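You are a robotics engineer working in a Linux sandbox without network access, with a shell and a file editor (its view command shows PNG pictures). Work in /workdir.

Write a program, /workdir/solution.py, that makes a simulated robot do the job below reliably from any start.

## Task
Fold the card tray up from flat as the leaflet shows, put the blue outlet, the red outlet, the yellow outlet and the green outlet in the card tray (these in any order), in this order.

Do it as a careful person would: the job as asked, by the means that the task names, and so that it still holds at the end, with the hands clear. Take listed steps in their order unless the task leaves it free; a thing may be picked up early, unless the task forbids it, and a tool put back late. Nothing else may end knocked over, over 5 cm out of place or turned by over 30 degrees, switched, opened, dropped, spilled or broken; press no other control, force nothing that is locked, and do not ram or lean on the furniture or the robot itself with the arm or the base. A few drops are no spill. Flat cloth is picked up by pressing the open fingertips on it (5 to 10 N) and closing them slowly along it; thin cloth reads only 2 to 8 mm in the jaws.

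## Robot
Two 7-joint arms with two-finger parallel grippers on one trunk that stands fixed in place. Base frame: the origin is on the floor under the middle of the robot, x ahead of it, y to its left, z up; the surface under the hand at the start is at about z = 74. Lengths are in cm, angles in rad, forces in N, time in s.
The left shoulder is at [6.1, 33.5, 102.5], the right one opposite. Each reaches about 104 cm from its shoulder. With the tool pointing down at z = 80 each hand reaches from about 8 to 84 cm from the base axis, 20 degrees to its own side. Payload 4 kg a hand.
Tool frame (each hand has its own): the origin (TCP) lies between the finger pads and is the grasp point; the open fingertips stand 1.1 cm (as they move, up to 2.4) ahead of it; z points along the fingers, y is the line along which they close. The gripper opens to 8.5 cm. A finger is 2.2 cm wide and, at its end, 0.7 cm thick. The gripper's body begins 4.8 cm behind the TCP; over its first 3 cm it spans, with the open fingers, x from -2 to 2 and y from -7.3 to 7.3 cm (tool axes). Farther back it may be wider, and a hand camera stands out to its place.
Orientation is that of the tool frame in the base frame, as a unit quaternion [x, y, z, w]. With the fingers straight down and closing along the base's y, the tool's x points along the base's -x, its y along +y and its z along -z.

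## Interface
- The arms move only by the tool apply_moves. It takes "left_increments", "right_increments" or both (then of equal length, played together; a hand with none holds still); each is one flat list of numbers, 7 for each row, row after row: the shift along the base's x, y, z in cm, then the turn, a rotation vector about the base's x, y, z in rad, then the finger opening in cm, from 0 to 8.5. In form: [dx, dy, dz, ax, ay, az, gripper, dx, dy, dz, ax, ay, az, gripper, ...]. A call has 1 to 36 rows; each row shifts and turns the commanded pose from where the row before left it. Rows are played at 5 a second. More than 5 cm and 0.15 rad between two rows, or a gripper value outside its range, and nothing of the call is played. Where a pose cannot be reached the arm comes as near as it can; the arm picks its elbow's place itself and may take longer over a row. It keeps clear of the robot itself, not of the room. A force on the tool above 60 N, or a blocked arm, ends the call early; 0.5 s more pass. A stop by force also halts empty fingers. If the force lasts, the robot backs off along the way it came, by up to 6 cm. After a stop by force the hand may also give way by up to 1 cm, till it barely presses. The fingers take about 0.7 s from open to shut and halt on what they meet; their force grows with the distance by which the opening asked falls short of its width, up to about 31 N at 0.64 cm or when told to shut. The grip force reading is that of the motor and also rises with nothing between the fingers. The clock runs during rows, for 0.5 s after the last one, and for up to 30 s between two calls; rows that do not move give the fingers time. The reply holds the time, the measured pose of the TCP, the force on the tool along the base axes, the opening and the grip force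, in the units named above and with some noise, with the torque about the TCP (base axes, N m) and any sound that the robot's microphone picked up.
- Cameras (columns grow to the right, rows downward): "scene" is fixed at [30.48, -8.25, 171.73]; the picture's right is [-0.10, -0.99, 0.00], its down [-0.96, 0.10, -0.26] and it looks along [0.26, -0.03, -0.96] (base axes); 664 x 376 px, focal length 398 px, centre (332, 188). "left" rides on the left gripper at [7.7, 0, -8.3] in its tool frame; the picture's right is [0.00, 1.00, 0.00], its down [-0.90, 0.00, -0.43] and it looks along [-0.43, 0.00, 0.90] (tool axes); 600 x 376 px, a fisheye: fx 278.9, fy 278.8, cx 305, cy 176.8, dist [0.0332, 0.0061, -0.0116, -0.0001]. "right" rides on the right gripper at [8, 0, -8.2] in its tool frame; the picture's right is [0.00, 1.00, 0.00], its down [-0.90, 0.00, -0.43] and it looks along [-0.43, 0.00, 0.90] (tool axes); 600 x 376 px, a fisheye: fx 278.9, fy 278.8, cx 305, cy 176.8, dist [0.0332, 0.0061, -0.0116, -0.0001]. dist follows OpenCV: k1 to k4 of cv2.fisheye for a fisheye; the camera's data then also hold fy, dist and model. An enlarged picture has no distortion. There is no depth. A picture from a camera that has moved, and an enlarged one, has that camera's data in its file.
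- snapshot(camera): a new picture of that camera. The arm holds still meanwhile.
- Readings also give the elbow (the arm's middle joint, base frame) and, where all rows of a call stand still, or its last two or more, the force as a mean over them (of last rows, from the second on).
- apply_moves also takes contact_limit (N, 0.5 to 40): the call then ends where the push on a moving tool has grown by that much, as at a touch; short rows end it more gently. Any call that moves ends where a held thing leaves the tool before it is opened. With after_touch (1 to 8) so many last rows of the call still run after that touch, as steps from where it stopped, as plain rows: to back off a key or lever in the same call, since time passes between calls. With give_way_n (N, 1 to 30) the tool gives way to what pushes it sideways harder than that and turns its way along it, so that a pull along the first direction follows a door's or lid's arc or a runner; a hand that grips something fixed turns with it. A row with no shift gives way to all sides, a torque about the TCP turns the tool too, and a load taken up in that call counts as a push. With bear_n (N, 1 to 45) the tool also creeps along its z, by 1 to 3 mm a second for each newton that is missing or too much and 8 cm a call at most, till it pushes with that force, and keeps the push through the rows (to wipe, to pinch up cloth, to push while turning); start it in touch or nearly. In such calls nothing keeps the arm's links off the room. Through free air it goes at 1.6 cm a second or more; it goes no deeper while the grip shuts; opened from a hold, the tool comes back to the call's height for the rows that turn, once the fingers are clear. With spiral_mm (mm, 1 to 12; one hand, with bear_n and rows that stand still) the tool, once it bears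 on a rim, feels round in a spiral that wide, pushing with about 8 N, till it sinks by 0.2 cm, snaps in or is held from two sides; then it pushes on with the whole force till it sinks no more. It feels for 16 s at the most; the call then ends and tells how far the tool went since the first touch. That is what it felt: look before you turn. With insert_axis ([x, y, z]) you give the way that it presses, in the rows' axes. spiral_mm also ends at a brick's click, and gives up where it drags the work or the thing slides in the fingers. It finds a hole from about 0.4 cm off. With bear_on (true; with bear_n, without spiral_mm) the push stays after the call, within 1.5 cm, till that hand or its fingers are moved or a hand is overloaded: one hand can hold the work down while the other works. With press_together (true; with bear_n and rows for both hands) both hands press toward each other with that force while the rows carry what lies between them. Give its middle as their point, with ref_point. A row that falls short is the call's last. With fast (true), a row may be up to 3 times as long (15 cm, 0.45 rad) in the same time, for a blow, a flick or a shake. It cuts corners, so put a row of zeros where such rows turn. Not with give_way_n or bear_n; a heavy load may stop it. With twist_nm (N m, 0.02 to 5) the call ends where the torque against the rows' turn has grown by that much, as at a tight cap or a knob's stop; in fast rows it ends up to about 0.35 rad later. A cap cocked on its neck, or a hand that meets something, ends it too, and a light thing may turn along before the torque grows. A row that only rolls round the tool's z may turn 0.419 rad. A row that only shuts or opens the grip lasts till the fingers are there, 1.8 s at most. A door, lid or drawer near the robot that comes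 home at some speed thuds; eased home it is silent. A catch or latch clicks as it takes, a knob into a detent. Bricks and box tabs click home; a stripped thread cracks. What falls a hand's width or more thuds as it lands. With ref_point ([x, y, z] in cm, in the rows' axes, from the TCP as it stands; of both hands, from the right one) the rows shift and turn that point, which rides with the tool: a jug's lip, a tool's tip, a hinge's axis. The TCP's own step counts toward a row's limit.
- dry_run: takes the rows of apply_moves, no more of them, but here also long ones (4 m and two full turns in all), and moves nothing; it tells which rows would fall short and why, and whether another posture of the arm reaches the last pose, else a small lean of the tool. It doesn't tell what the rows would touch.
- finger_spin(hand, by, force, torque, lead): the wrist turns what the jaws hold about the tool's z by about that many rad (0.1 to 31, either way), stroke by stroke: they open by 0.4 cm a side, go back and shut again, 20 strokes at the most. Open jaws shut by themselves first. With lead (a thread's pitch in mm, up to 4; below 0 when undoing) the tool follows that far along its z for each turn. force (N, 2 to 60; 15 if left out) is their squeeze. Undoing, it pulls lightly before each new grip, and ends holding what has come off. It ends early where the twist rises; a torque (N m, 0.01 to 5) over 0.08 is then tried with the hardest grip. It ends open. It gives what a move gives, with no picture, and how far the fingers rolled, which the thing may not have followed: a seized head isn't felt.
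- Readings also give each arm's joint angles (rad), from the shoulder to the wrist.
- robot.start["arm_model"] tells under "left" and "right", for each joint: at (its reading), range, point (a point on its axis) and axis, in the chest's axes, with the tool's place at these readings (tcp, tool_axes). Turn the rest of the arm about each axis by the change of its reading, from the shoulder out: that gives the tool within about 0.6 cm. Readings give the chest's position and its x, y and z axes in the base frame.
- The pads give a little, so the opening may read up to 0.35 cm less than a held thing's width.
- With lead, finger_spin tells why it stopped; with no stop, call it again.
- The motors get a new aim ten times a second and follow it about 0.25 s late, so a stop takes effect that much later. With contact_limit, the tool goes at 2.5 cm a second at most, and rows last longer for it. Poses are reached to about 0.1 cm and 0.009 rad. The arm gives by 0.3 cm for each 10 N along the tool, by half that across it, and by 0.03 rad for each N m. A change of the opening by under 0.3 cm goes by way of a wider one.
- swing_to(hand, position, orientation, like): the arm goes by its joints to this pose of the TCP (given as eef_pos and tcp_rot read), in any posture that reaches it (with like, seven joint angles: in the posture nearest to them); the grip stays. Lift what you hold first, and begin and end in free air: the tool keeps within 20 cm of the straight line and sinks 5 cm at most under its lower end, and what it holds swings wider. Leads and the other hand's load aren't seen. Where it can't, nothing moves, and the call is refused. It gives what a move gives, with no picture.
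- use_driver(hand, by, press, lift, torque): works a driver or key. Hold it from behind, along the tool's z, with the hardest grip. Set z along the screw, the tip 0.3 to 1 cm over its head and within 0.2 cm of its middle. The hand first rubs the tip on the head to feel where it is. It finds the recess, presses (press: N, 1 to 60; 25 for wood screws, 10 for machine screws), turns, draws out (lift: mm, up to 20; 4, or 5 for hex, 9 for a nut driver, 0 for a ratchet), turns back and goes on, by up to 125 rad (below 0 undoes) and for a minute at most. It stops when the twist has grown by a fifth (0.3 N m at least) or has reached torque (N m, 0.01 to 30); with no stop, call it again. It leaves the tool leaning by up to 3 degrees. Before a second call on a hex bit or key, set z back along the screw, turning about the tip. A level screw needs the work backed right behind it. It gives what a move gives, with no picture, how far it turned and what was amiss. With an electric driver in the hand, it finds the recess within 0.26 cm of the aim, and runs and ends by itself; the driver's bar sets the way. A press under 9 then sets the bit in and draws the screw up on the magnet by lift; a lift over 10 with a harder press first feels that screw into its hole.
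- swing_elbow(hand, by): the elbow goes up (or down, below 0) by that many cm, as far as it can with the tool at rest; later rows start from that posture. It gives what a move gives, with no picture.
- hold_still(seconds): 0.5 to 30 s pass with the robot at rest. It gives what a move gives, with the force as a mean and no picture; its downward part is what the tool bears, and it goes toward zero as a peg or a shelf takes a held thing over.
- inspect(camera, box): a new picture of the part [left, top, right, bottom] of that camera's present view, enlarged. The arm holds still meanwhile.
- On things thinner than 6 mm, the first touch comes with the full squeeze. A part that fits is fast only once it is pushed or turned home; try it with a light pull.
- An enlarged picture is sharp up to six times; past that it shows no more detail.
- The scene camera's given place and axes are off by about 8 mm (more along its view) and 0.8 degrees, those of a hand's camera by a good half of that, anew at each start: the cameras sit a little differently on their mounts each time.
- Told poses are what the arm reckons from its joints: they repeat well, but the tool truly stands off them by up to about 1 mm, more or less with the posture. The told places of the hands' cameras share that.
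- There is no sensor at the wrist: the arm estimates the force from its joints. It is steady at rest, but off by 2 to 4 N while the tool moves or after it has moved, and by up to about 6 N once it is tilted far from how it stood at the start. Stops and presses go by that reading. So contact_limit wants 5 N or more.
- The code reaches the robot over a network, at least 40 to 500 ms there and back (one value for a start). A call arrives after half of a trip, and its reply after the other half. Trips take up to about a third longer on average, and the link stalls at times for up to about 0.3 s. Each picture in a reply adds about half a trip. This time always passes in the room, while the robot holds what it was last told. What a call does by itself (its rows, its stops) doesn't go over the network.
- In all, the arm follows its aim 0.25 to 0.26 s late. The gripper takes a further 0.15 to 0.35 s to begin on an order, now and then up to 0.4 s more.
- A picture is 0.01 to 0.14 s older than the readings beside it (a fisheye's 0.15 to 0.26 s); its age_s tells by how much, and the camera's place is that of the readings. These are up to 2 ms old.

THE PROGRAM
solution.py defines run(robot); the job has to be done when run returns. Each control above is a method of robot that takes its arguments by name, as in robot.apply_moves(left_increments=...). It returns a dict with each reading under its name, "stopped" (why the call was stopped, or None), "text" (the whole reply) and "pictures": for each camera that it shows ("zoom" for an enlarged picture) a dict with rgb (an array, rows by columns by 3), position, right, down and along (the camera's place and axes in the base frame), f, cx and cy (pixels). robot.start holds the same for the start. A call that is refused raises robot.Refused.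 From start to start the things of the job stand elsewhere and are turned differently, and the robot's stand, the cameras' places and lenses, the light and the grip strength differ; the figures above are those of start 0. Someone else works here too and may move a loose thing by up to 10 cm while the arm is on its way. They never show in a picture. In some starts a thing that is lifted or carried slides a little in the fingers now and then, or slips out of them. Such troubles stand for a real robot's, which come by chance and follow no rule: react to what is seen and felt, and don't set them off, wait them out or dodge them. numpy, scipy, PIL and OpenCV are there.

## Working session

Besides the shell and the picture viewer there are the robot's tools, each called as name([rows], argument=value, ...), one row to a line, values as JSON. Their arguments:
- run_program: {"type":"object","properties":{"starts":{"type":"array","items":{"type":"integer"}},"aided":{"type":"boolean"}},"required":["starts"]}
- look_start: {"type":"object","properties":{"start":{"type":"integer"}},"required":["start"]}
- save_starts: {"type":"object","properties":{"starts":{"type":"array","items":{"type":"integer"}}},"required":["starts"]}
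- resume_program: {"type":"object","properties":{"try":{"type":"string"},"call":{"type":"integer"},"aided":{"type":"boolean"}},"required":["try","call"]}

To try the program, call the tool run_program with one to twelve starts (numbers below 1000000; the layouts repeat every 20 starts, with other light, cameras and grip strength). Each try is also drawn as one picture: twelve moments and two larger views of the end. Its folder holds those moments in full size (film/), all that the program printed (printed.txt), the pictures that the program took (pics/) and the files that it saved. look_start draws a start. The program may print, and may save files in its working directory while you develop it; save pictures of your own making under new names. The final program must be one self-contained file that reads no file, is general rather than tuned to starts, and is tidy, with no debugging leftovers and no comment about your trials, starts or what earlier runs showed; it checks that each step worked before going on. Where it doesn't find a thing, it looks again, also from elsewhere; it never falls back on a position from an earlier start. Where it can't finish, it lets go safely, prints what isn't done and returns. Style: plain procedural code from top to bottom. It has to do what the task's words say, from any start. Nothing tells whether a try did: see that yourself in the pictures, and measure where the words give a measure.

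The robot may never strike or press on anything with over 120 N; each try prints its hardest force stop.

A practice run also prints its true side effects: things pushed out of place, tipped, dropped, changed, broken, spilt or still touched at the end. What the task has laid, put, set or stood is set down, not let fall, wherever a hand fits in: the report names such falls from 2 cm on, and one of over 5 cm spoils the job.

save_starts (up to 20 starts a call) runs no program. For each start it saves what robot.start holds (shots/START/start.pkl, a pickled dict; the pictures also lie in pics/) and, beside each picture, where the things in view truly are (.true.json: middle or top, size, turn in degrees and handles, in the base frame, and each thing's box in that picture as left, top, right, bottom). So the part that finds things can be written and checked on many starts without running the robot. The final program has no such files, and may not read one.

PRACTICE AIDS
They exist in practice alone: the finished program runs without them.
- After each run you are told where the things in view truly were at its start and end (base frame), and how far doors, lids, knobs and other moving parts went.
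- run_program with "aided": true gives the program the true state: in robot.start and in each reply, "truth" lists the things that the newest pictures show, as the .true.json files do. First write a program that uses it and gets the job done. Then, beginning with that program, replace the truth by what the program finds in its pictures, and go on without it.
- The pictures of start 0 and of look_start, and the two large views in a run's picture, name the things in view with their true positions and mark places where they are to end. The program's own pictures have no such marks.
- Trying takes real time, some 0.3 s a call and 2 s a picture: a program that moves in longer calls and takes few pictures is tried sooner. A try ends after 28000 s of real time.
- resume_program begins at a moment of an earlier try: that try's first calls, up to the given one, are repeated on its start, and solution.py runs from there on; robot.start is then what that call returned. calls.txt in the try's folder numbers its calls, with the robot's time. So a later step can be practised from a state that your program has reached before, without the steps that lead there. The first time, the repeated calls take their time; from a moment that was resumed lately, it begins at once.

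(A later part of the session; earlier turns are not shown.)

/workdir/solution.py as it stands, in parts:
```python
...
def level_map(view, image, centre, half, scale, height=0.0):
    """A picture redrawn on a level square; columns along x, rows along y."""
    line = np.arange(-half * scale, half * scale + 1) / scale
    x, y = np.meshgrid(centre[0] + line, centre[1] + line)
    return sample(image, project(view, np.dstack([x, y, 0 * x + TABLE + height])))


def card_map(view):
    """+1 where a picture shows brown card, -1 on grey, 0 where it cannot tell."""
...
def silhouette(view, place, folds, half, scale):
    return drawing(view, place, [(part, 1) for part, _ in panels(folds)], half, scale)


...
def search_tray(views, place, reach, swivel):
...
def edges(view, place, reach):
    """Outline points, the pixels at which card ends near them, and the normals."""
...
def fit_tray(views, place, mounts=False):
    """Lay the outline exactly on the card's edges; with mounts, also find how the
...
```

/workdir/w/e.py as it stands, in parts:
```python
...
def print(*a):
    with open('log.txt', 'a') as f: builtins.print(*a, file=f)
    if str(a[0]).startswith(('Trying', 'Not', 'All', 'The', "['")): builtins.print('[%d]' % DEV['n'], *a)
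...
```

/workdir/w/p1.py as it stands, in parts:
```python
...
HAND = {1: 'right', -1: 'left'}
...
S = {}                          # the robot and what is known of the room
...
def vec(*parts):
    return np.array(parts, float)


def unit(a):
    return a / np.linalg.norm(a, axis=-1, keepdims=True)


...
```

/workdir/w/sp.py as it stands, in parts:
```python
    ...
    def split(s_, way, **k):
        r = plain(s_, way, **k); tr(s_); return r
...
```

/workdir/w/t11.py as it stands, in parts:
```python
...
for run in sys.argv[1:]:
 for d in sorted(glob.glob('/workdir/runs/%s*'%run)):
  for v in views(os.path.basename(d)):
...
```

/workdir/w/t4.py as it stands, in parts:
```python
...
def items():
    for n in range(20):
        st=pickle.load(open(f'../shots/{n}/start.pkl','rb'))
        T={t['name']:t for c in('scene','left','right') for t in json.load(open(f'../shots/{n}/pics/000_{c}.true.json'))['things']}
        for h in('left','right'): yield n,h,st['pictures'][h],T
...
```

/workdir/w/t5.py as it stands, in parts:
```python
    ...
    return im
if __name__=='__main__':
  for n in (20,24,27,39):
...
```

run_program(starts=[101,102,103,104,105,106])

```text
start 101: the program ran to its end; ended at 1227 s after 484 calls; force stops 1, the hardest at 60 N; side effects: none; picture: runs/055_start101/film.png
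truly, at the start (base frame, cm): card tray middle [41.4, 13.9, 74.1], turned -77.0 degrees; blue outlet middle [63.6, 16.2, 76.9], turned -17.0 degrees; card tray inside top [41.7, 14.0, 74.3], turned -77.0 degrees; red outlet middle [67.3, 3.5, 76.9], turned -79.0 degrees; yellow outlet middle [72.2, 17.2, 76.9], turned -1.0 degrees; green outlet middle [60.6, -14.8, 76.9], turned -63.0 degrees; card tray left back ear middle [47.9, 29.4, 74.1], turned to 0.0 degrees (shut 90.0, open 0.0); card tray back wall middle [51.2, 16.3, 74.1], turned to 0.0 degrees (shut 90.0, open 0.0); card tray left outer wall middle [38.1, 27.8, 74.1], turned to 0.0 degrees (shut 90.0, open 0.0); card tray left wall top middle [37.2, 31.4, 74.1], turned to 0.0 degrees (shut 90.0, open 0.0); card tray left inner wall middle [36.3, 35.0, 74.1], turned to 0.0 degrees (shut 90.0, open 0.0); card tray right inner wall middle [46.4, -7.1, 74.1], turned to 0.0 degrees (shut 90.0, open 0.0); card tray right wall top middle [45.5, -3.6, 74.1], turned to 0.0 degrees (shut 90.0, open 0.0); card tray right outer wall middle [44.7, 0.1, 74.1], turned to 0.0 degrees (shut 90.0, open 0.0); card tray left front ear middle [28.6, 24.8, 74.1], turned to 0.0 degrees (shut 90.0, open 0.0); card tray right front ear middle [34.8, -1.5, 74.1], turned to 0.0 degrees (shut 90.0, open 0.0)
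truly, at the end (base frame, cm): card tray middle [46.2, 17.1, 74.1], turned -88.0 degrees; blue outlet middle [43.0, 20.7, 77.2], turned 2.0 degrees; card tray inside top [46.6, 17.1, 74.3], turned -88.0 degrees; red outlet middle [49.6, 12.4, 77.2], turned 2.0 degrees; yellow outlet middle [49.0, 20.9, 77.2], turned 2.0 degrees; green outlet middle [43.2, 12.2, 77.2], turned 2.0 degrees; lamp barrel middle [55.4, -48.5, 75.6], turned -90.0 degrees; frosted lens middle [55.4, -57.5, 75.2], turned -90.0 degrees; card tray left wall top middle [45.9, 27.6, 81.0], turned to 86.6 degrees (shut 90.0, open 0.0); card tray left front ear middle [42.0, 27.5, 77.6], turned to 89.6 degrees (shut 90.0, open 0.0); card tray left outer wall middle [45.9, 28.0, 77.6], turned to 89.6 degrees (shut 90.0, open 0.0); glare ring middle [55.4, -66.5, 74.9], turned -90.0 degrees; card tray left inner wall middle [45.9, 27.2, 77.6], turned to 92.8 degrees (shut 90.0, open 0.0); card tray left back ear middle [49.7, 27.7, 77.6], turned to 89.6 degrees (shut 90.0, open 0.0); heat sink middle [67.4, -55.5, 75.2], turned -90.0 degrees; diode board middle [65.4, -66.0, 74.9], turned -90.0 degrees
truly, parts that move: card tray left back ear turns from 90 (shut) to 0 (open) degrees: 0 at the start, -31.3 to 146.4 on the way, 89.6 at the end; card tray back wall turns from 90 (shut) to 0 (open) degrees: 0 at the start, 0 to 147.9 on the way, 86.7 at the end; card tray left outer wall turns from 90 (shut) to 0 (open) degrees: 0 at the start, 0 to 90.4 on the way, 89.6 at the end; card tray left wall top turns from 90 (shut) to 0 (open) degrees: 0 at the start, -0.1 to 97.5 on the way, 86.6 at the end; card tray left inner wall turns from 90 (shut) to 0 (open) degrees: 0 at the start, -0.1 to 110.2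 on the way, 92.8 at the end; card tray right inner wall turns from 90 (shut) to 0 (open) degrees: 0 at the start, 0 to 109.1 on the way, 93.7 at the end; card tray right wall top turns from 90 (shut) to 0 (open) degrees: 0 at the start, 0 to 97.7 on the way, 85.6 at the end; card tray right outer wall turns from 90 (shut) to 0 (open) degrees: 0 at the start, 0 to 90.4 on the way, 89.6 at the end
Trying again, since the right hand was stopped: stopped in row 13 (left hand): the force on the tool passed its limit at 60 N (the readings are from after the stop); the commanded pose is now the measured one
Trying again, since the tabs are not in their slots
All done.

start 102: the program ran to its end; ended at 1086 s after 407 calls; force stops 0; side effects: none; picture: runs/055_start102/film.png
truly, at the start (base frame, cm): card tray middle [43.9, 1.6, 74.1], turned -97.0 degrees; blue outlet middle [64.0, 14.1, 76.9], turned -163.0 degrees; card tray inside top [44.3, 1.6, 74.3], turned -97.0 degrees; red outlet middle [62.6, 2.5, 76.9], turned -98.0 degrees; yellow outlet middle [59.3, -14.4, 76.9], turned 11.0 degrees; green outlet middle [58.9, -24.9, 76.9], turned -103.0 degrees; card tray right inner wall middle [41.1, -19.8, 74.1], turned to 0.0 degrees (shut 90.0, open 0.0); card tray left wall top middle [46.2, 19.5, 74.1], turned to 0.0 degrees (shut 90.0, open 0.0); card tray right wall top middle [41.5, -16.2, 74.1], turned to 0.0 degrees (shut 90.0, open 0.0); card tray left inner wall middle [46.7, 23.1, 74.1], turned to 0.0 degrees (shut 90.0, open 0.0); card tray left outer wall middle [45.7, 15.8, 74.1], turned to 0.0 degrees (shut 90.0, open 0.0); card tray left back ear middle [55.5, 13.7, 74.1], turned to 0.0 degrees (shut 90.0, open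 0.0); card tray right back ear middle [52.0, -13.0, 74.1], turned to 0.0 degrees (shut 90.0, open 0.0); card tray right outer wall middle [42.0, -12.5, 74.1], turned to 0.0 degrees (shut 90.0, open 0.0); card tray left front ear middle [35.8, 16.3, 74.1], turned to 0.0 degrees (shut 90.0, open 0.0); card tray right front ear middle [32.3, -10.4, 74.1], turned to 0.0 degrees (shut 90.0, open 0.0)
truly, at the end (base frame, cm): card tray middle [42.2, 7.3, 74.1], turned -100.0 degrees; blue outlet middle [46.1, 11.7, 77.2], turned 170.0 degrees; card tray inside top [42.6, 7.2, 74.3], turned -100.0 degrees; red outlet middle [44.5, 1.8, 77.2], turned -10.0 degrees; yellow outlet middle [38.2, 3.0, 77.2], turned -10.0 degrees; green outlet middle [40.1, 12.6, 77.2], turned 170.0 degrees; lamp barrel middle [50.4, -63.5, 75.6], turned -90.0 degrees; frosted lens middle [50.4, -72.5, 75.2], turned -90.0 degrees; card tray left wall top middle [44.0, 17.7, 81.0], turned to 88.5 degrees (shut 90.0, open 0.0); heat sink middle [62.4, -70.5, 75.2], turned -90.0 degrees; card tray left front ear middle [40.1, 18.3, 77.6], turned to 89.6 degrees (shut 90.0, open 0.0); glare ring middle [50.4, -81.5, 74.9], turned -90.0 degrees; card tray left outer wall middle [44.0, 18.0, 77.6], turned to 89.6 degrees (shut 90.0, open 0.0); card tray left inner wall middle [43.9, 17.3, 77.6], turned to 90.9 degrees (shut 90.0, open 0.0); card tray left back ear middle [47.8, 17.0, 77.6], turned to 89.6 degrees (shut 90.0, open 0.0)
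truly, parts that move: card tray right inner wall turns from 90 (shut) to 0 (open) degrees: 0 at the start, 0 to 110.2 on the way, 92.1 at the end; card tray left wall top turns from 90 (shut) to 0 (open) degrees: 0 at the start, -0.1 to 97.9 on the way, 88.5 at the end; card tray right wall top turns from 90 (shut) to 0 (open) degrees: 0 at the start, 0 to 97.4 on the way, 87.3 at the end; card tray left inner wall turns from 90 (shut) to 0 (open) degrees: 0 at the start, -0.1 to 109.4 on the way, 90.9 at the end; card tray left outer wall turns from 90 (shut) to 0 (open) degrees: 0 at the start, 0 to 90.4 on the way, 89.6 at the end; card tray left back ear turns from 90 (shut) to 0 (open) degrees: 0 at the start, -27.9 to 147.3 on the way, 89.6 at the end; card tray right back ear turns from 90 (shut) to 0 (open) degrees: 0 at the start, -27.9 to 144.2 on the way, 89.6 at the end; card tray right outer wall turns from 90 (shut) to 0 (open) degrees: 0 at the start, 0 to 90.4 on the way, 89.6 at the end
All done.

start 103: the program ran to its end; ended at 1174 s after 471 calls; force stops 0; side effects: none; picture: runs/055_start103/film.png
truly, at the start (base frame, cm): card tray middle [42.7, 2.4, 74.1], turned -69.0 degrees; blue outlet middle [58.9, 28.6, 76.9], turned 17.0 degrees; card tray inside top [43.1, 2.6, 74.3], turned -69.0 degrees; red outlet middle [69.3, 17.4, 76.9], turned -165.0 degrees; yellow outlet middle [68.0, 4.7, 76.9], turned -17.0 degrees; green outlet middle [64.1, -8.8, 76.9], turned -97.0 degrees; card tray right inner wall middle [50.5, -17.8, 74.1], turned to 0.0 degrees (shut 90.0, open 0.0); card tray right wall top middle [49.2, -14.3, 74.1], turned to 0.0 degrees (shut 90.0, open 0.0); card tray right outer wall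 middle [47.9, -10.9, 74.1], turned to 0.0 degrees (shut 90.0, open 0.0); card tray left back ear middle [47.1, 18.6, 74.1], turned to 0.0 degrees (shut 90.0, open 0.0); card tray right back ear middle [56.8, -6.6, 74.1], turned to 0.0 degrees (shut 90.0, open 0.0); card tray right front ear middle [38.3, -13.7, 74.1], turned to 0.0 degrees (shut 90.0, open 0.0); card tray left wall top middle [36.2, 19.2, 74.1], turned to 0.0 degrees (shut 90.0, open 0.0); card tray left outer wall middle [37.6, 15.7, 74.1], turned to 0.0 degrees (shut 90.0, open 0.0); card tray left inner wall middle [34.9, 22.6, 74.1], turned to 0.0 degrees (shut 90.0, open 0.0); card tray back wall middle [52.1, 6.1, 74.1], turned to 0.0 degrees (shut 90.0, open 0.0)
truly, at the end (base frame, cm): card tray middle [42.7, 9.3, 74.1], turned -74.0 degrees; blue outlet middle [38.6, 11.9, 77.2], turned 16.0 degrees; card tray inside top [43.1, 9.4, 74.3], turned -74.0 degrees; red outlet middle [44.2, 14.8, 77.2], turned -164.0 degrees; yellow outlet middle [47.1, 5.5, 77.2], turned 15.0 degrees; green outlet middle [40.7, 4.9, 77.2], turned -163.0 degrees; lamp barrel middle [55.4, -48.5, 75.6], turned -90.0 degrees; frosted lens middle [55.4, -57.5, 75.2], turned -90.0 degrees; glare ring middle [55.4, -66.5, 74.9], turned -90.0 degrees; card tray left wall top middle [39.8, 19.4, 81.0], turned to 87.5 degrees (shut 90.0, open 0.0); heat sink middle [67.4, -55.5, 75.2], turned -90.0 degrees; card tray left back ear middle [43.6, 20.4, 77.6], turned to 89.6 degrees (shut 90.0, open 0.0); card tray left outer wall middle [39.7, 19.7, 77.6], turned to 89.6 degrees (shut 90.0, open 0.0); card tray left inner wall middle [39.9, 19.0, 77.6], turned to 91.8 degrees (shut 90.0, open 0.0); diode board middle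 [65.4, -66.0, 74.9], turned -90.0 degrees; card tray left front ear middle [36.1, 18.3, 77.6], turned to 89.6 degrees (shut 90.0, open 0.0)
truly, parts that move: card tray right inner wall turns from 90 (shut) to 0 (open) degrees: 0 at the start, 0 to 109.1 on the way, 92.8 at the end; card tray right wall top turns from 90 (shut) to 0 (open) degrees: 0 at the start, 0 to 97.6 on the way, 86.6 at the end; card tray right outer wall turns from 90 (shut) to 0 (open) degrees: 0 at the start, 0 to 90.4 on the way, 89.6 at the end; card tray left back ear turns from 90 (shut) to 0 (open) degrees: 0 at the start, -36.6 to 144.2 on the way, 89.6 at the end; card tray right back ear turns from 90 (shut) to 0 (open) degrees: 0 at the start, -36.6 to 142.8 on the way, 89.6 at the end; card tray right front ear turns from 90 (shut) to 0 (open) degrees: 0 at the start, -27.9 to 144.5 on the way, 89.6 at the end; card tray left wall top turns from 90 (shut) to 0 (open) degrees: 0 at the start, -0.1 to 97.6 on the way, 87.5 at the end; card tray left outer wall turns from 90 (shut) to 0 (open) degrees: 0 at the start, 0 to 90.4 on the way, 89.6 at the end
Trying again, since the tabs are not in their slots
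All done.

start 104: the program ran to its end; ended at 421 s after 244 calls; force stops 0; side effects: none; picture: runs/055_start104/film.png
truly, at the start (base frame, cm): card tray middle [38.5, 1.5, 74.1], turned -70.0 degrees; blue outlet middle [60.3, 24.1, 76.9], turned 143.0 degrees; card tray inside top [38.9, 1.7, 74.3], turned -70.0 degrees; red outlet middle [62.6, 8.7, 76.9], turned 91.0 degrees; yellow outlet middle [60.7, -6.5, 76.9], turned 153.0 degrees; green outlet middle [74.0, -16.3, 76.9], turned 139.0 degrees; card tray right inner wall middle [45.8, -18.9, 74.1], turned to 0.0 degrees (shut 90.0, open 0.0); card tray right wall top middle [44.6, -15.4, 74.1], turned to 0.0 degrees (shut 90.0, open 0.0); card tray left back ear middle [43.3, 17.6, 74.1], turned to 0.0 degrees (shut 90.0, open 0.0); card tray right outer wall middle [43.3, -11.9, 74.1], turned to 0.0 degrees (shut 90.0, open 0.0); card tray right back ear middle [52.4, -7.8, 74.1], turned to 0.0 degrees (shut 90.0, open 0.0); card tray right front ear middle [33.7, -14.5, 74.1], turned to 0.0 degrees (shut 90.0, open 0.0); card tray left wall top middle [32.4, 18.5, 74.1], turned to 0.0 degrees (shut 90.0, open 0.0); card tray left outer wall middle [33.7, 14.9, 74.1], turned to 0.0 degrees (shut 90.0, open 0.0); card tray left inner wall middle [31.2, 21.9, 74.1], turned to 0.0 degrees (shut 90.0, open 0.0); card tray back wall middle [48.0, 4.9, 74.1], turned to 0.0 degrees (shut 90.0, open 0.0)
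truly, at the end (base frame, cm): card tray middle [38.5, 1.5, 74.1], turned -70.0 degrees; blue outlet middle [60.3, 24.1, 76.9], turned 143.0 degrees; card tray inside top [38.9, 1.7, 74.3], turned -70.0 degrees; red outlet middle [62.6, 8.7, 76.9], turned 91.0 degrees; yellow outlet middle [60.7, -6.5, 76.9], turned 153.0 degrees; green outlet middle [74.0, -16.3, 76.9], turned 139.0 degrees; lamp barrel middle [50.4, -53.5, 75.6], turned -90.0 degrees; frosted lens middle [50.4, -62.5, 75.2], turned -90.0 degrees; glare ring middle [50.4, -71.5, 74.9], turned -90.0 degrees; heat sink middle [62.4, -60.5, 75.2], turned -90.0 degrees; diode board middle [60.4, -71.0, 74.9], turned -90.0 degrees; card tray left inner wall middle [31.2, 21.9, 74.1], turned to 0.0 degrees (shut 90.0, open 0.0)
truly, parts that move: card tray right inner wall turns from 90 (shut) to 0 (open) degrees: 0 at the start, 0 to 0 on the way, 0 at the end; card tray right wall top turns from 90 (shut) to 0 (open) degrees: 0 at the start, 0 to 0 on the way, 0 at the end; card tray left back ear turns from 90 (shut) to 0 (open) degrees: 0 at the start, 0 to 0 on the way, 0 at the end; card tray right outer wall turns from 90 (shut) to 0 (open) degrees: 0 at the start, 0 to 0 on the way, 0 at the end; card tray right back ear turns from 90 (shut) to 0 (open) degrees: 0 at the start, 0 to 0 on the way, 0 at the end; card tray right front ear turns from 90 (shut) to 0 (open) degrees: 0 at the start, 0 to 0 on the way, 0 at the end; card tray left wall top turns from 90 (shut) to 0 (open) degrees: 0 at the start, 0 to 0 on the way, 0 at the end; card tray left outer wall turns from 90 (shut) to 0 (open) degrees: 0 at the start, 0 to 0 on the way, 0 at the end
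Trying again, since the views of the blank do not agree
Trying again, since the views of the blank do not agree
Trying again, since the views of the blank do not agree
Trying again, since the views of the blank do not agree
Trying again, since the views of the blank do not agree
Not done: fold the front wall; fold the back wall; fold the right ears; fold the left ears; fold the right end; fold the left end; put in the blue outlet; put in the red outlet; put in the yellow outlet; put in the green outlet

start 105: the program ran to its end; ended at 1009 s after 408 calls; force stops 0; side effects: none; picture: runs/055_start105/film.png
truly, at the start (base frame, cm): card tray middle [40.4, -8.9, 74.1], turned -72.0 degrees; blue outlet middle [70.5, 12.7, 76.9], turned 75.0 degrees; card tray inside top [40.7, -8.8, 74.3], turned -72.0 degrees; red outlet middle [65.1, -1.0, 76.9], turned 166.0 degrees; yellow outlet middle [64.0, -11.7, 76.9], turned -60.0 degrees; green outlet middle [60.8, -27.5, 76.9], turned -49.0 degrees; card tray right wall top middle [46.0, -26.0, 74.1], turned to 0.0 degrees (shut 90.0, open 0.0); card tray right inner wall middle [47.2, -29.5, 74.1], turned to 0.0 degrees (shut 90.0, open 0.0); card tray right outer wall middle [44.8, -22.4, 74.1], turned to 0.0 degrees (shut 90.0, open 0.0); card tray right back ear middle [54.0, -18.6, 74.1], turned to 0.0 degrees (shut 90.0, open 0.0); card tray right front ear middle [35.2, -24.8, 74.1], turned to 0.0 degrees (shut 90.0, open 0.0); card tray left back ear middle [45.5, 7.0, 74.1], turned to 0.0 degrees (shut 90.0, open 0.0); card tray left inner wall middle [33.6, 11.7, 74.1], turned to 0.0 degrees (shut 90.0, open 0.0); card tray left wall top middle [34.7, 8.2, 74.1], turned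 to 0.0 degrees (shut 90.0, open 0.0); card tray left outer wall middle [35.9, 4.6, 74.1], turned to 0.0 degrees (shut 90.0, open 0.0); card tray back wall middle [49.9, -5.7, 74.1], turned to 0.0 degrees (shut 90.0, open 0.0)
truly, at the end (base frame, cm): card tray middle [41.5, -2.5, 74.1], turned -80.0 degrees; blue outlet middle [43.9, 1.5, 77.2], turned 10.0 degrees; card tray inside top [41.9, -2.5, 74.3], turned -80.0 degrees; red outlet middle [45.1, -5.6, 77.2], turned -170.0 degrees; yellow outlet middle [37.7, 0.4, 77.2], turned 10.0 degrees; green outlet middle [39.3, -7.9, 77.2], turned 11.0 degrees; lamp barrel middle [50.4, -63.5, 75.6], turned -90.0 degrees; frosted lens middle [50.4, -72.5, 75.2], turned -90.0 degrees; heat sink middle [62.4, -70.5, 75.2], turned -90.0 degrees; glare ring middle [50.4, -81.5, 74.9], turned -90.0 degrees
truly, parts that move: card tray right wall top turns from 90 (shut) to 0 (open) degrees: 0 at the start, 0 to 97.8 on the way, 87.8 at the end; card tray right inner wall turns from 90 (shut) to 0 (open) degrees: 0 at the start, 0 to 109.3 on the way, 91.6 at the end; card tray right outer wall turns from 90 (shut) to 0 (open) degrees: 0 at the start, 0 to 90.4 on the way, 89.6 at the end; card tray right back ear turns from 90 (shut) to 0 (open) degrees: 0 at the start, -27.9 to 145.2 on the way, 89.6 at the end; card tray right front ear turns from 90 (shut) to 0 (open) degrees: 0 at the start, -27.9 to 143.6 on the way, 89.6 at the end; card tray left back ear turns from 90 (shut) to 0 (open) degrees: 0 at the start, -27.9 to 146 on the way, 89.6 at the end; card tray left inner wall turns from 90 (shut) to 0 (open) degrees: 0 at the start, 0 to 110 on the way, 91.4 at the end; card tray left wall top turns from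 90 (shut) to 0 (open) degrees: 0 at the start, -0.1 to 98 on the way, 88 at the end
All done.

start 106: the program ran to its end; ended at 1171 s after 506 calls; force stops 2, the hardest at 60 N; side effects: none; picture: runs/055_start106/film.png
truly, at the start (base frame, cm): card tray middle [45.7, 18.7, 74.1], turned -106.0 degrees; blue outlet middle [64.6, 22.2, 76.9], turned -6.0 degrees; card tray inside top [46.0, 18.6, 74.3], turned -106.0 degrees; red outlet middle [64.4, 3.9, 76.9], turned -172.0 degrees; yellow outlet middle [68.4, -17.6, 76.9], turned -116.0 degrees; green outlet middle [63.2, -7.9, 76.9], turned -159.0 degrees; card tray right back ear middle [51.6, 3.0, 74.1], turned to 0.0 degrees (shut 90.0, open 0.0); card tray right inner wall middle [39.8, -2.2, 74.1], turned to 0.0 degrees (shut 90.0, open 0.0); card tray right wall top middle [40.8, 1.4, 74.1], turned to 0.0 degrees (shut 90.0, open 0.0); card tray left outer wall middle [49.5, 32.4, 74.1], turned to 0.0 degrees (shut 90.0, open 0.0); card tray right outer wall middle [41.8, 5.0, 74.1], turned to 0.0 degrees (shut 90.0, open 0.0); card tray left wall top middle [50.5, 36.0, 74.1], turned to 0.0 degrees (shut 90.0, open 0.0); card tray left front ear middle [39.8, 34.4, 74.1], turned to 0.0 degrees (shut 90.0, open 0.0); card tray left back ear middle [58.9, 29.0, 74.1], turned to 0.0 degrees (shut 90.0, open 0.0); card tray front wall middle [36.0, 21.4, 74.1], turned to 0.0 degrees (shut 90.0, open 0.0); card tray back wall middle [55.4, 16.0, 74.1], turned to 0.0 degrees (shut 90.0, open 0.0)
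truly, at the end (base frame, cm): card tray middle [43.9, 18.2, 74.1], turned -104.0 degrees; blue outlet middle [47.6, 20.9, 77.2], turned -14.0 degrees; card tray inside top [44.2, 18.1, 74.3], turned -104.0 degrees; red outlet middle [41.9, 23.9, 77.2], turned 166.0 degrees; yellow outlet middle [46.0, 13.8, 77.2], turned 167.0 degrees; green outlet middle [39.8, 15.5, 77.2], turned 166.0 degrees; lamp barrel middle [55.4, -48.5, 75.6], turned -90.0 degrees; card tray left wall top middle [46.4, 28.5, 81.0], turned to 88.5 degrees (shut 90.0, open 0.0); frosted lens middle [55.4, -57.5, 75.2], turned -90.0 degrees; card tray left front ear middle [42.6, 29.4, 77.6], turned to 89.5 degrees (shut 90.0, open 0.0); card tray left outer wall middle [46.4, 28.8, 77.6], turned to 89.6 degrees (shut 90.0, open 0.0); card tray left inner wall middle [46.3, 28.1, 77.6], turned to 90.9 degrees (shut 90.0, open 0.0); glare ring middle [55.4, -66.5, 74.9], turned -90.0 degrees; card tray left back ear middle [50.1, 27.5, 77.6], turned to 89.5 degrees (shut 90.0, open 0.0); heat sink middle [67.4, -55.5, 75.2], turned -90.0 degrees; card tray front wall middle [37.1, 19.9, 77.6], turned to 85.8 degrees (shut 90.0, open 0.0)
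truly, parts that move: card tray right back ear turns from 90 (shut) to 0 (open) degrees: 0 at the start, -27.9 to 143.8 on the way, 89.6 at the end; card tray right inner wall turns from 90 (shut) to 0 (open) degrees: 0 at the start, 0 to 109 on the way, 93.9 at the end; card tray right wall top turns from 90 (shut) to 0 (open) degrees: 0 at the start, 0 to 95.9 on the way, 85.5 at the end; card tray left outer wall turns from 90 (shut) to 0 (open) degrees: 0 at the start, 0 to 90.4 on the way, 89.6 at the end; card tray right outer wall turns from 90 (shut) to 0 (open) degrees: 0 at the start, 0 to 90.4 on the way, 89.6 at the end; card tray left wall top turns from 90 (shut) to 0 (open) degrees: 0 at the start, 0 to 97.3 on the way, 88.5 at the end; card tray left front ear turns from 90 (shut) to 0 (open) degrees: 0 at the start, -27.9 to 145.7 on the way, 89.5 at the end; card tray left back ear turns from 90 (shut) to 0 (open) degrees: 0 at the start, -27.9 to 146 on the way, 89.5 at the end
Trying again, since the right hand was stopped: stopped in row 11 (right hand): the force on the tool passed its limit at 60 N (the readings are from after the stop); the commanded pose is now the measured one
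Trying again, since the right hand was stopped: stopped in row 12 (right hand): the force on the tool passed its limit at 60 N (the readings are from after the stop); the commanded pose is now the measured one
Trying again, since the outlet slipped out of the fingers
All done.
```

```bash
cd /workdir; cp solution.py w/final_v1.py; cd runs/055_start104; ls pics | grep png | head -30 | tr '\n' ' '; head -30 calls.txt | cut -c1-120; cat pics/$(ls pics | grep json | sed -n 8p); cat /workdir/w/grid.py
```

```text
000_left.png 000_right.png 000_scene.png 007_right.png 009_left.png 018_right.png 022_right.png 026_right.png 029_right.png 033_right.png 040_left.png 044_left.png 048_left.png 051_left.png 055_left.png 067_right.png 069_left.png 078_right.png 082_right.png 085_right.png 089_right.png 092_right.png 099_left.png 103_left.png 106_left.png 110_left.png 113_left.png 124_right.png 126_left.png 135_right.png 1 1.7 s swing_to
2 2.5 s apply_moves
3 5.5 s swing_to
4 6.3 s apply_moves
5 7.3 s hold_still
6 7.4 s snapshot
7 8.5 s hold_still
8 8.5 s snapshot
9 15.2 s swing_to
10 16.0 s apply_moves
11 24.0 s swing_to
12 24.8 s apply_moves
13 27.7 s apply_moves
14 28.8 s hold_still
15 28.8 s snapshot
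16 30.4 s apply_moves
17 31.4 s hold_still
18 31.5 s snapshot
19 34.5 s apply_moves
20 35.5 s hold_still
21 35.6 s snapshot
22 38.6 s apply_moves
23 39.6 s hold_still
24 39.7 s snapshot
25 41.4 s apply_moves
26 42.5 s hold_still
27 42.5 s snapshot
28 43.7 s apply_moves
29 48.3 s swing_to
30 49.0 s apply_moves
{"position": [42.33, -6.5, 100.37], "right": [0.9354, 0.3535, -0.0032], "down": [0.3208, -0.8452, 0.4275], "along": [0.1484, -0.401, -0.904], "f": 278.9, "cx": 305.0, "cy": 176.8, "fy": 278.8, "dist": [0.0332, 0.0061, -0.0116, -0.0001], "model": "fisheye", "age_s": 0.209}import sys,cv2,numpy as np
out=sys.argv[1]; n=int(sys.argv[2]); fs=sys.argv[3:]
ims=[cv2.imread(f) for f in fs]
H=max(i.shape[0] for i in ims); W=max(i.shape[1] for i in ims)
o=[]
for f,i in zip(fs,ims):
    c=np.zeros((H,W,3),np.uint8); c[:i.shape[0],:i.shape[1]]=i
    cv2.putText(c,f.split('/')[-1],(5,16),0,0.5,(0,0,255),1); o.append(c)
while len(o)%n: o.append(np.zeros((H,W,3),np.uint8))
cv2.imwrite(out,np.vstack([np.hstack(o[i:i+n]) for i in range(0,len(o),n)]))
```

```bash
cd /workdir; cat > w/t20.py <<'Q'
"""offline calibrate on a final-build run: t20.py RUN"""
import sys, glob, json, numpy as np, cv2
src=''.join(open('/workdir/w/p%d.py'%i).read() for i in (1,2,3,4)); exec(src)
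np.set_printoptions(suppress=True, precision=2, linewidth=200)
CAM={1:(8,0,-8.2),-1:(7.7,0,-8.3)}
def load(f):
    j=json.load(open(f[:-4]+'.json')); v={k:(np.array(x) if isinstance(x,list) else x) for k,x in j.items()}
    v['rgb']=cv2.imread(f)[...,::-1].copy(); v['side']=1 if 'right' in f.split('/')[-1] else -1
    A=np.array([v['right'],v['down'],v['along']]); B=np.array([[0,1,0],[-.9,0,-.43],[-.43,0,.9]]); B=unit(B)
    v['tool']=A.T@B; v['name']=f.split('/')[-1]; return v
def init():
    S.update(mount={s:np.zeros(6) for s in HAND},outlets={},stowed={},tray=None)
    S['folds'] = {(part, s): 0 for part in ('wall', 'end', 'top') for s in HAND}
    S['folds'].update({('ear', s, w): 0 for s in HAND for w in HAND})
def views_of(run):
    return [load(f) for f in sorted(glob.glob(glob.glob('/workdir/runs/%s*'%run)[0]+'/pics/*.png')) if 'scene' not in f and 'zoom' not in f and not f.split('/')[-1].startswith('000')]
if __name__=='__main__':
    init(); vs=views_of(sys.argv[1])
    sc,pl=search_tray(vs[:2],vec(48,0,-90),40,90); pl=search_tray(vs[:2],pl,4,6)[1]; print(sc,pl)
    views=vs[2:12]
    place = fit_tray(views, search_tray(views, pl, 4, 6)[1], mounts=True)[0]; print(place,S['mount'])
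    ims=[]
    for v in views:
        a,p=fit_tray([v],place); print(v['name'],a-place,round(p,1))
        im=v['rgb'][...,::-1].copy(); pts,pix,n=edges(v,place,2)
        for q in pix: cv2.circle(im,tuple(np.round(q).astype(int)),1,(0,255,0),-1)
        c=((card_map(v)+1.3)/2.6*255).astype(np.uint8)
        ims.append(cv2.resize(np.hstack([im,cv2.cvtColor(c,cv2.COLOR_GRAY2BGR)]),None,fx=.6,fy=.6,interpolation=cv2.INTER_AREA))
    cv2.imwrite('/workdir/w/o.png',np.hstack([np.vstack(ims[:5]),np.vstack(ims[5:])]))
Q
python3 w/t20.py 055_start104
```

```text
0.15626777708530426 [ 38.5   3.  -69. ]
[ 38.69   1.68 -70.21] {1: array([ 0., -0., -0.,  0.,  0., -0.]), -1: array([ 0.22, -0.47, -0.24, -0.05,  0.01, -0.1 ])}
018_right.png [0. 0. 0.] 0.0
022_right.png [0. 0. 0.] 0.0
026_right.png [0. 0. 0.] 0.0
029_right.png [0. 0. 0.] 0.0
033_right.png [0. 0. 0.] 0.0
040_left.png [-0.03 -0.01 -0.04] 23.9
044_left.png [ 0.01  0.04 -0.08] 39.2
048_left.png [-0.03 -0.03 -0.08] 19.8
051_left.png [0.01 0.02 0.01] 39.2
055_left.png [-0.01 -0.02 -0.  ] 23.4
```

View /workdir/w/o.png

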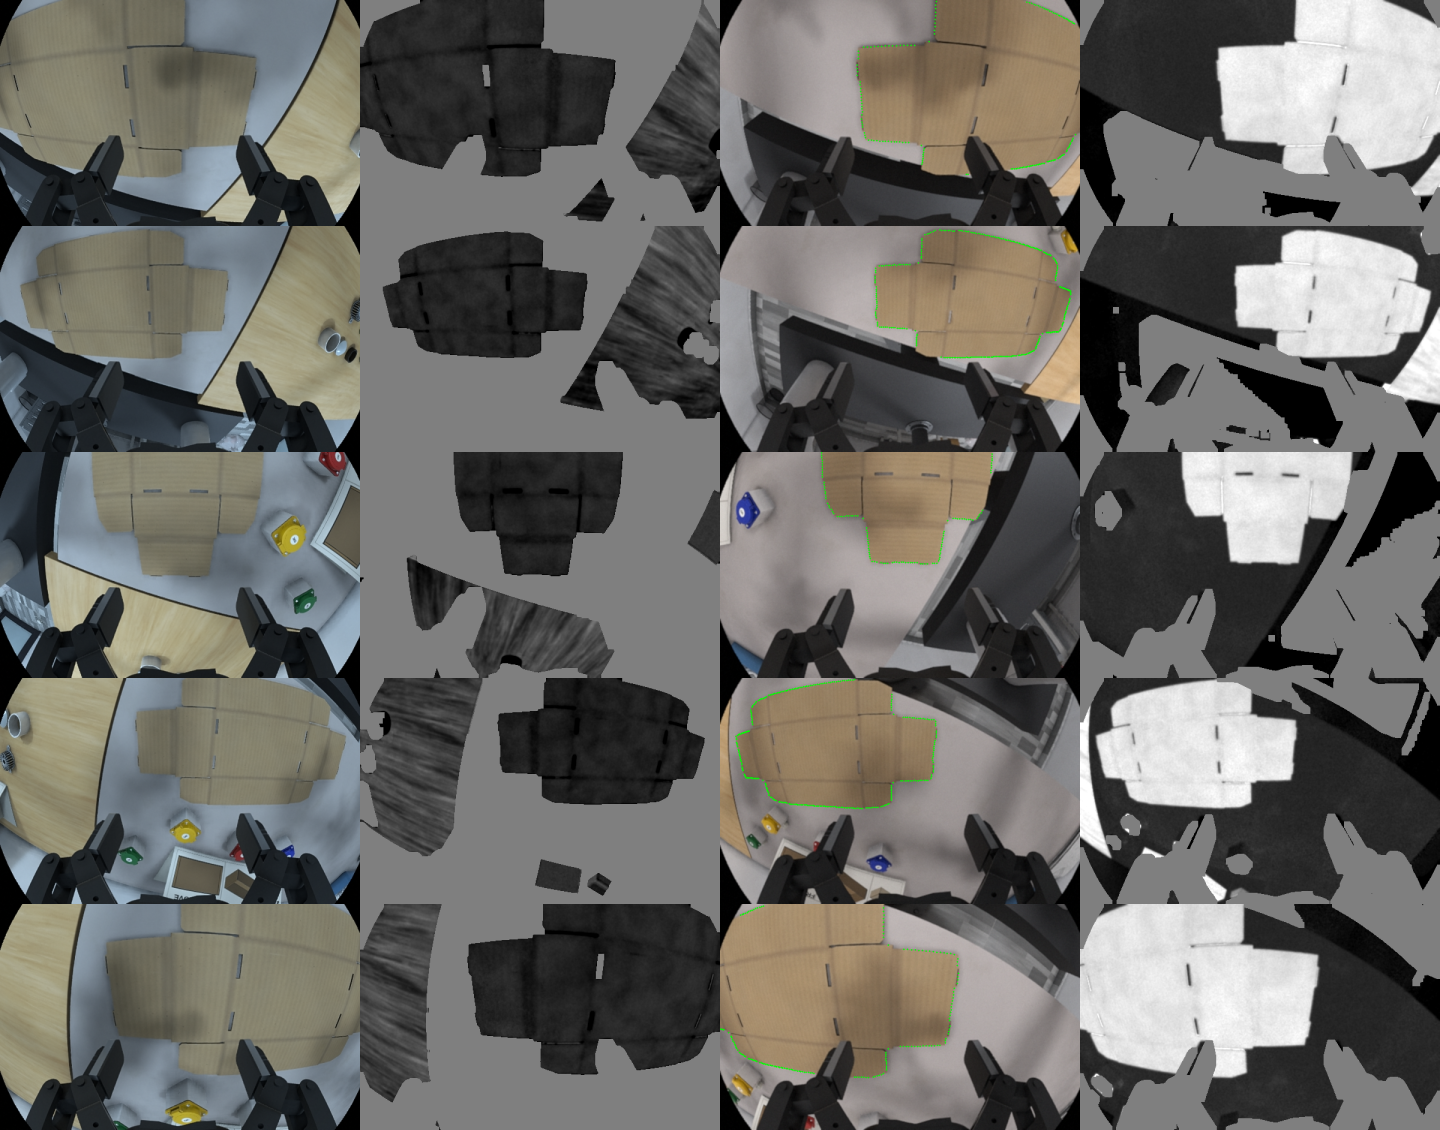

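save_starts(starts=[500,501,502,503,504,505,506,507,508,509,510,511,512,513,514,515,516,517,518,519])

```text
shots/500: start.pkl, pics/000_scene.true.json, pics/000_right.true.json, pics/000_left.true.json
shots/501: start.pkl, pics/000_scene.true.json, pics/000_right.true.json, pics/000_left.true.json
shots/502: start.pkl, pics/000_scene.true.json, pics/000_right.true.json, pics/000_left.true.json
shots/503: start.pkl, pics/000_scene.true.json, pics/000_right.true.json, pics/000_left.true.json
shots/504: start.pkl, pics/000_scene.true.json, pics/000_right.true.json, pics/000_left.true.json
shots/505: start.pkl, pics/000_scene.true.json, pics/000_right.true.json, pics/000_left.true.json
shots/506: start.pkl, pics/000_scene.true.json, pics/000_right.true.json, pics/000_left.true.json
shots/507: start.pkl, pics/000_scene.true.json, pics/000_right.true.json, pics/000_left.true.json
shots/508: start.pkl, pics/000_scene.true.json, pics/000_right.true.json, pics/000_left.true.json
shots/509: start.pkl, pics/000_scene.true.json, pics/000_right.true.json, pics/000_left.true.json
shots/510: start.pkl, pics/000_scene.true.json, pics/000_right.true.json, pics/000_left.true.json
shots/511: start.pkl, pics/000_scene.true.json, pics/000_right.true.json, pics/000_left.true.json
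shots/512: start.pkl, pics/000_scene.true.json, pics/000_right.true.json, pics/000_left.true.json
shots/513: start.pkl, pics/000_scene.true.json, pics/000_right.true.json, pics/000_left.true.json
shots/514: start.pkl, pics/000_scene.true.json, pics/000_right.true.json, pics/000_left.true.json
shots/515: start.pkl, pics/000_scene.true.json, pics/000_right.true.json, pics/000_left.true.json
shots/516: start.pkl, pics/000_scene.true.json, pics/000_right.true.json, pics/000_left.true.json
shots/517: start.pkl, pics/000_scene.true.json, pics/000_right.true.json, pics/000_left.true.json
shots/518: start.pkl, pics/000_scene.true.json, pics/000_right.true.json, pics/000_left.true.json
shots/519: start.pkl, pics/000_scene.true.json, pics/000_right.true.json, pics/000_left.true.json
```

```bash
cd /workdir; ls shots | tr '\n' ' '; ls shots/500 shots/500/pics; ls runs | tr '\n' ' '
```

```text
0 1 10 11 12 13 14 15 16 17 18 19 2 3 4 5 500 501 502 503 504 505 506 507 508 509 510 511 512 513 514 515 516 517 518 519 6 7 8 9 shots/500:
pics
start.pkl

shots/500/pics:
000_left.json
000_left.png
000_left.true.json
000_right.json
000_right.png
000_right.true.json
000_scene.json
000_scene.png
000_scene.true.json
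002_start6 003_start17 004_start17 005_start17 006_start17 007_start17 008_start17 009_start17 010_start17 011_start17 012_start15 013_start13 014_start13 014_start17 015_start13 016_start13 017_start13 018_start13 019_start13 020_start13 021_start13 022_start13 023_start13 024_start13 025_start13 026_start13 027_start13 028_start13 029_start20 029_start21 029_start24 029_start27 029_start30 029_start39 030_start20 030_start24 030_start27 030_start39 031_start39 032_start39 033_start39 034_start39 035_start39 036_start39 037_start39 038_start41 038_start47 038_start48 039_start42 039_start43 039_start44 039_start48 040_start45 040_start46 040_start49 040_start60 041_start60 042_start46 042_start50 042_start51 042_start52 042_start53 042_start54 043_start40 043_start55 043_start56 043_start57 043_start58 043_start59 044_start60 045_start60 046_start66 046_start73 046_start78 046_start80 047_start73 048_start73 049_start73 050_start61 050_start62 050_start63 050_start64 050_start73 050_start93 051_start61 052_start61 053_start61 054_start61 055_start101 055_start102 055_start103 055_start104 055_start105 055_start106 
```

```bash
cd /workdir; cat > w/t21.py <<'Q'
import sys; sys.argv=['x']; exec(open('/workdir/w/t20.py').read().split("if __name__")[0])
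import os, pickle
init(); rows=[]
def stats(v, place):
    rgb=cv2.GaussianBlur(v['rgb'].astype(np.float32),(0,0),0.7)+1
    m=silhouette(v,place,S['folds'],34,2); im=level_map(v,rgb,place,34,2); ok=im.max(2)>0.5*np.percentile(rgb.max(2),75)
    inn=(cv2.erode(m,np.ones((7,7)))>0)&ok; out=(cv2.dilate(m,np.ones((15,15)))>0)&~(cv2.dilate(m,np.ones((7,7)))>0)&ok
    if inn.sum()<100 or out.sum()<100: return None
    def f(p): return np.median(np.log(p[:,0]/p[:,2])), np.median(np.log(p[:,1]**2/p[:,0]/p[:,2])/2), np.median(p.max(1))
    fing=np.vstack([rgb[320:360,130:170].reshape(-1,3),rgb[320:360,440:480].reshape(-1,3)])
    return np.r_[f(im[out]),f(im[inn]),f(fing)]
for d in sorted(glob.glob('shots/*'),key=lambda d:int(d.split('/')[1])):
    T=None
    for c in ('scene','left','right'):
        j=json.load(open(d+'/pics/000_%s.true.json'%c)); j=j if isinstance(j,list) else j.get('things') or j.get('truth')
        for t in j:
            if t['name']=='card tray': T=vec(*t['centre'][:2],t['yaw'])
    for c in ('left','right'):
        r=stats(load(d+'/pics/000_%s.png'%c),T)
        if r is not None: rows.append(r)
rows=np.array(rows); print(len(rows))
names='tableT tableG tableV cardT cardG cardV fingT fingG fingV'.split()
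for n,c in zip(names,rows.T): print(n,np.percentile(c,[0,5,50,95,100]))
for n,c in (('card-table',rows[:,3]-rows[:,0]),('table-fing',rows[:,0]-rows[:,6]),('cardG-tableG',rows[:,4]-rows[:,1]),('fingV/tableV',rows[:,8]/rows[:,2])): print(n,np.percentile(c,[0,5,50,95,100]))
for v in views_of('055_start104')[:12]: print(v['name'],stats(v,vec(38.6,1.6,-70)))
Q
python3 w/t21.py
```

```text
80
tableT [-0.02  0.03  0.13  0.23  0.26]
tableG [-0.04 -0.02 -0.    0.02  0.03]
tableV [132.5  140.7  175.11 214.75 222.16]
cardT [0.33 0.38 0.51 0.61 0.64]
cardG [0.03 0.04 0.06 0.09 0.1 ]
cardV [126.77 130.08 160.36 199.96 211.23]
fingT [-0.08 -0.01  0.12  0.25  0.32]
fingG [-0.04 -0.01  0.01  0.04  0.04]
fingV [25.67 28.15 36.97 52.21 89.86]
card-table [0.34 0.35 0.38 0.39 0.4 ]
table-fing [-0.07 -0.04  0.02  0.06  0.06]
cardG-tableG [0.06 0.06 0.07 0.07 0.08]
fingV/tableV [0.18 0.19 0.22 0.25 0.51]
007_right.png [ -0.19   0.01 164.5    0.19   0.07 126.67  -0.27   0.03  35.7 ]
009_left.png [  0.05  -0.02 179.17   0.42   0.05 166.63   0.01  -0.01  37.61]
018_right.png [ -0.19   0.01 154.65   0.18   0.07 129.92  -0.22   0.03  36.1 ]
022_right.png [ -0.19   0.01 150.85   0.18   0.07 124.31  -0.25   0.02  38.58]
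026_right.png [ -0.19   0.01 155.35   0.18   0.07 129.88  -0.26   0.03  34.79]
029_right.png [ -0.19   0.01 147.11   0.18   0.07 129.3   -0.25   0.03  40.58]
033_right.png [ -0.18   0.01 140.81   0.18   0.07 130.28  -0.19   0.03  40.5 ]
040_left.png [  0.05  -0.02 159.59   0.42   0.05 156.53   0.06  -0.02  34.56]
044_left.png [  0.05  -0.02 151.42   0.42   0.05 161.33   0.03  -0.01  37.71]
048_left.png [  0.05  -0.02 158.74   0.42   0.04 155.66   0.05  -0.01  34.83]
051_left.png [  0.06  -0.02 140.49   0.43   0.05 145.12  -0.01  -0.01  27.77]
055_left.png [  0.05  -0.02 149.36   0.42   0.05 164.01   0.01  -0.02  30.69]
```

```bash
cd /workdir/runs; cat > ../w/seq.py <<'Q'
import sys,glob
L=[l.split() for l in open(glob.glob('/workdir/runs/%s*/calls.txt'%sys.argv[1])[0])]
a,b=int(sys.argv[2]),int(sys.argv[3])
c={'apply_moves':'m','swing_to':'W','hold_still':'h','snapshot':'P','inspect':'Z'}
t=0;o=[]
for l in L:
    n=int(l[0]); d=float(l[1])-t; t=float(l[1])
    if a<=n<=b: o.append((('[%d]'%n) if n%10==0 else '')+c.get(l[3],l[3])+('%.0f'%d if l[3] in('apply_moves','hold_still') else '')+(' '.join(l[4:])[:40] if len(l)>4 else ''))
print(' '.join(o))
Q
grep -v -E "^[0-9]+ [0-9.]+ s [a-z_]+$" 055_start101/calls.txt 055_start106/calls.txt | cut -c1-200; python3 ../w/seq.py 055_start101 50 400; echo; python3 ../w/seq.py 055_start106 50 420
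```

```text
[50]h1 P W m1 m1 m4 m2 m1 m1 h1 [60]P W m2 m3 m4 m2 m2 m2 m2 m8 [70]m2 h9 m3 m2 W m2 m1 h1 P m3 [80]W m1 m1 h1 P W m2 m1 m4 m2 [90]m1 m1 h1 P W m2 m3 m4 m2 m2 [100]m2 m2 m8 m2 h9 m3 m2 W m1 m1 [110]h1 P m3 W m1 m1 h1 P W m2 [120]m1 m4 m2 m1 m1 h1 P W m2 m2 [130]m4 m7 h7 m6 W m1 m1 m4 m8 h7 [140]m5 W m1 m1 h1 P m3 W m2 m1 [150]h1 P W m1 m3 m3 m4 m2 m3 W [160]m2 W m1 m1 h1 P m2 h1 P W [170]m1 m1 m4 m2 m1 m1 h1 P W m2 [180]m2 m4 m7 h7 m5 W m1 m1 m4 m7 [190]h7 m5 W m1 m1 h1 P m3 W m2 [200]m1 h1 P W m2 m1 m4 m2 m1 m1 [210]h1 P m3 m3 m3 m3 m2 m3 m3 m3 [220]W m2 m1 h1 P m2 m2 m4 m2 m2 [230]m2 m2 m3 m5 m3 m3 m2 m3 m2 W [240]m2 W m2 h1 P h1 P W m1 W [250]m1 m1 h1 P W m1 m1 m4 m2 m1 [260]m1 m2 m4 m2 m2 m2 m2 m3 m5 m5 [270]h4 m6 h1 P m2 m4 m8 m7 m2 m1 [280]m3 m2 m4 m4 m2 m1 W m2 m2 W [290]m1 m2 h1 P W m1 m1 h1 P W [300]m2 m2 m4 m2 m1 m1 h1 P m2 m3 [310]m4 m2 m2 m2 m2 m3 m5 m5 h4 m6 [320]h1 P m2 m4 m7 m7 m2 m2 m2 m2 [330]m2 m4 m4 m2 m1 W m1 m2 W m1 [340]m2 h1 P W m1 W m1 h1 P h1 [350]P W m1 W m1 m2 h1 P W m1 [360]m1 m4 m2 m1 m4 m1 m8 m4 m2 m1 [370]m2 m2 m4 m4 m2 m1 W m2 m2 W [380]m2 m2 h1 P W m1 W m1 W m1 [390]h1 P h2 Z m3 h1 P h2 Z m1 [400]m4

[50]h1 P W m1 m1 m3 m2 m1 m1 h1 [60]P W m1 m2 m4 m2 m2 m2 m2 m8 [70]m2 h9 m3 m2 W m2 m1 h1 P m2 [80]W m1 m1 h1 P W m1 m3 m3 m3 [90]m2 m3 W m1 W m1 m1 h1 P m1 [100]h1 P W m1 m1 m3 m2 m1 m1 h1 [110]P W m2 m2 m4 m2 m2 m2 m2 m8 [120]m2 h9 m3 m1 W m1 m1 h1 P m2 [130]W m1 m1 h1 P W m2 m1 m3 m2 [140]m1 m1 h1 P W m1 m1 m4 m7 h7 [150]m5 W m1 m1 m4 m7 h7 m5 W m1 [160]m1 h1 P m2 W m1 m1 h1 P W [170]m1 m1 m3 m2 m1 m1 h1 P W m1 [180]m2 m4 m7 h6 m5 W m1 m1 m4 m7 [190]h6 m5 W m1 m1 h1 P m2 W m1 [200]m1 h1 P W m2 m1 m3 m2 m1 m1 [210]h1 P m3 m3 m3 m3 m2 m3 m3 m3 [220]W m1 m1 h1 P m2 m2 m4 m2 m2 [230]m2 m2 m3 m5 m3 m3 m1 m3 m2 W [240]m1 W m1 h1 P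 h1 P W m1 W [250]m1 m1 h1 P W m1 m1 m3 m2 m1 [260]m1 m2 m4 m2 m2 m2 m2 m3 m5 m3 [270]m3 m1 m2 m2 W m1 W m1 h1 P [280]h1 P W m1 W m1 m1 h1 P W [290]m2 m1 m3 m2 m1 m1 m2 m4 m2 m2 [300]m2 m2 m3 m5 m5 h4 m5 h1 P m1 [310]m4 m8 m7 m2 m1 m2 m1 m3 m4 m2 [320]m1 W m1 m2 W m1 m2 h1 P W [330]m1 m1 h1 P W m1 m1 m3 m2 m1 [340]m1 h1 P m2 m3 m4 m2 m2 m2 m2 [350]m3 m5 m5 h4 m5 h1 P m1 m4 m8 [360]m7 m2 m2 m1 m2 m1 m3 m4 m2 m1 [370]W m1 m2 W m1 m1 h1 P W m1 [380]W m1 W m1 h1 P h1 Z m1 h1 [390]P h1 Z m1 m4 m3 m2 m3 m1 W [400]m1 W m1 h1 P h1 P W m1 W [410]m1 h1 P h1 Z m1 h1 P h1 Z [420]m1
```

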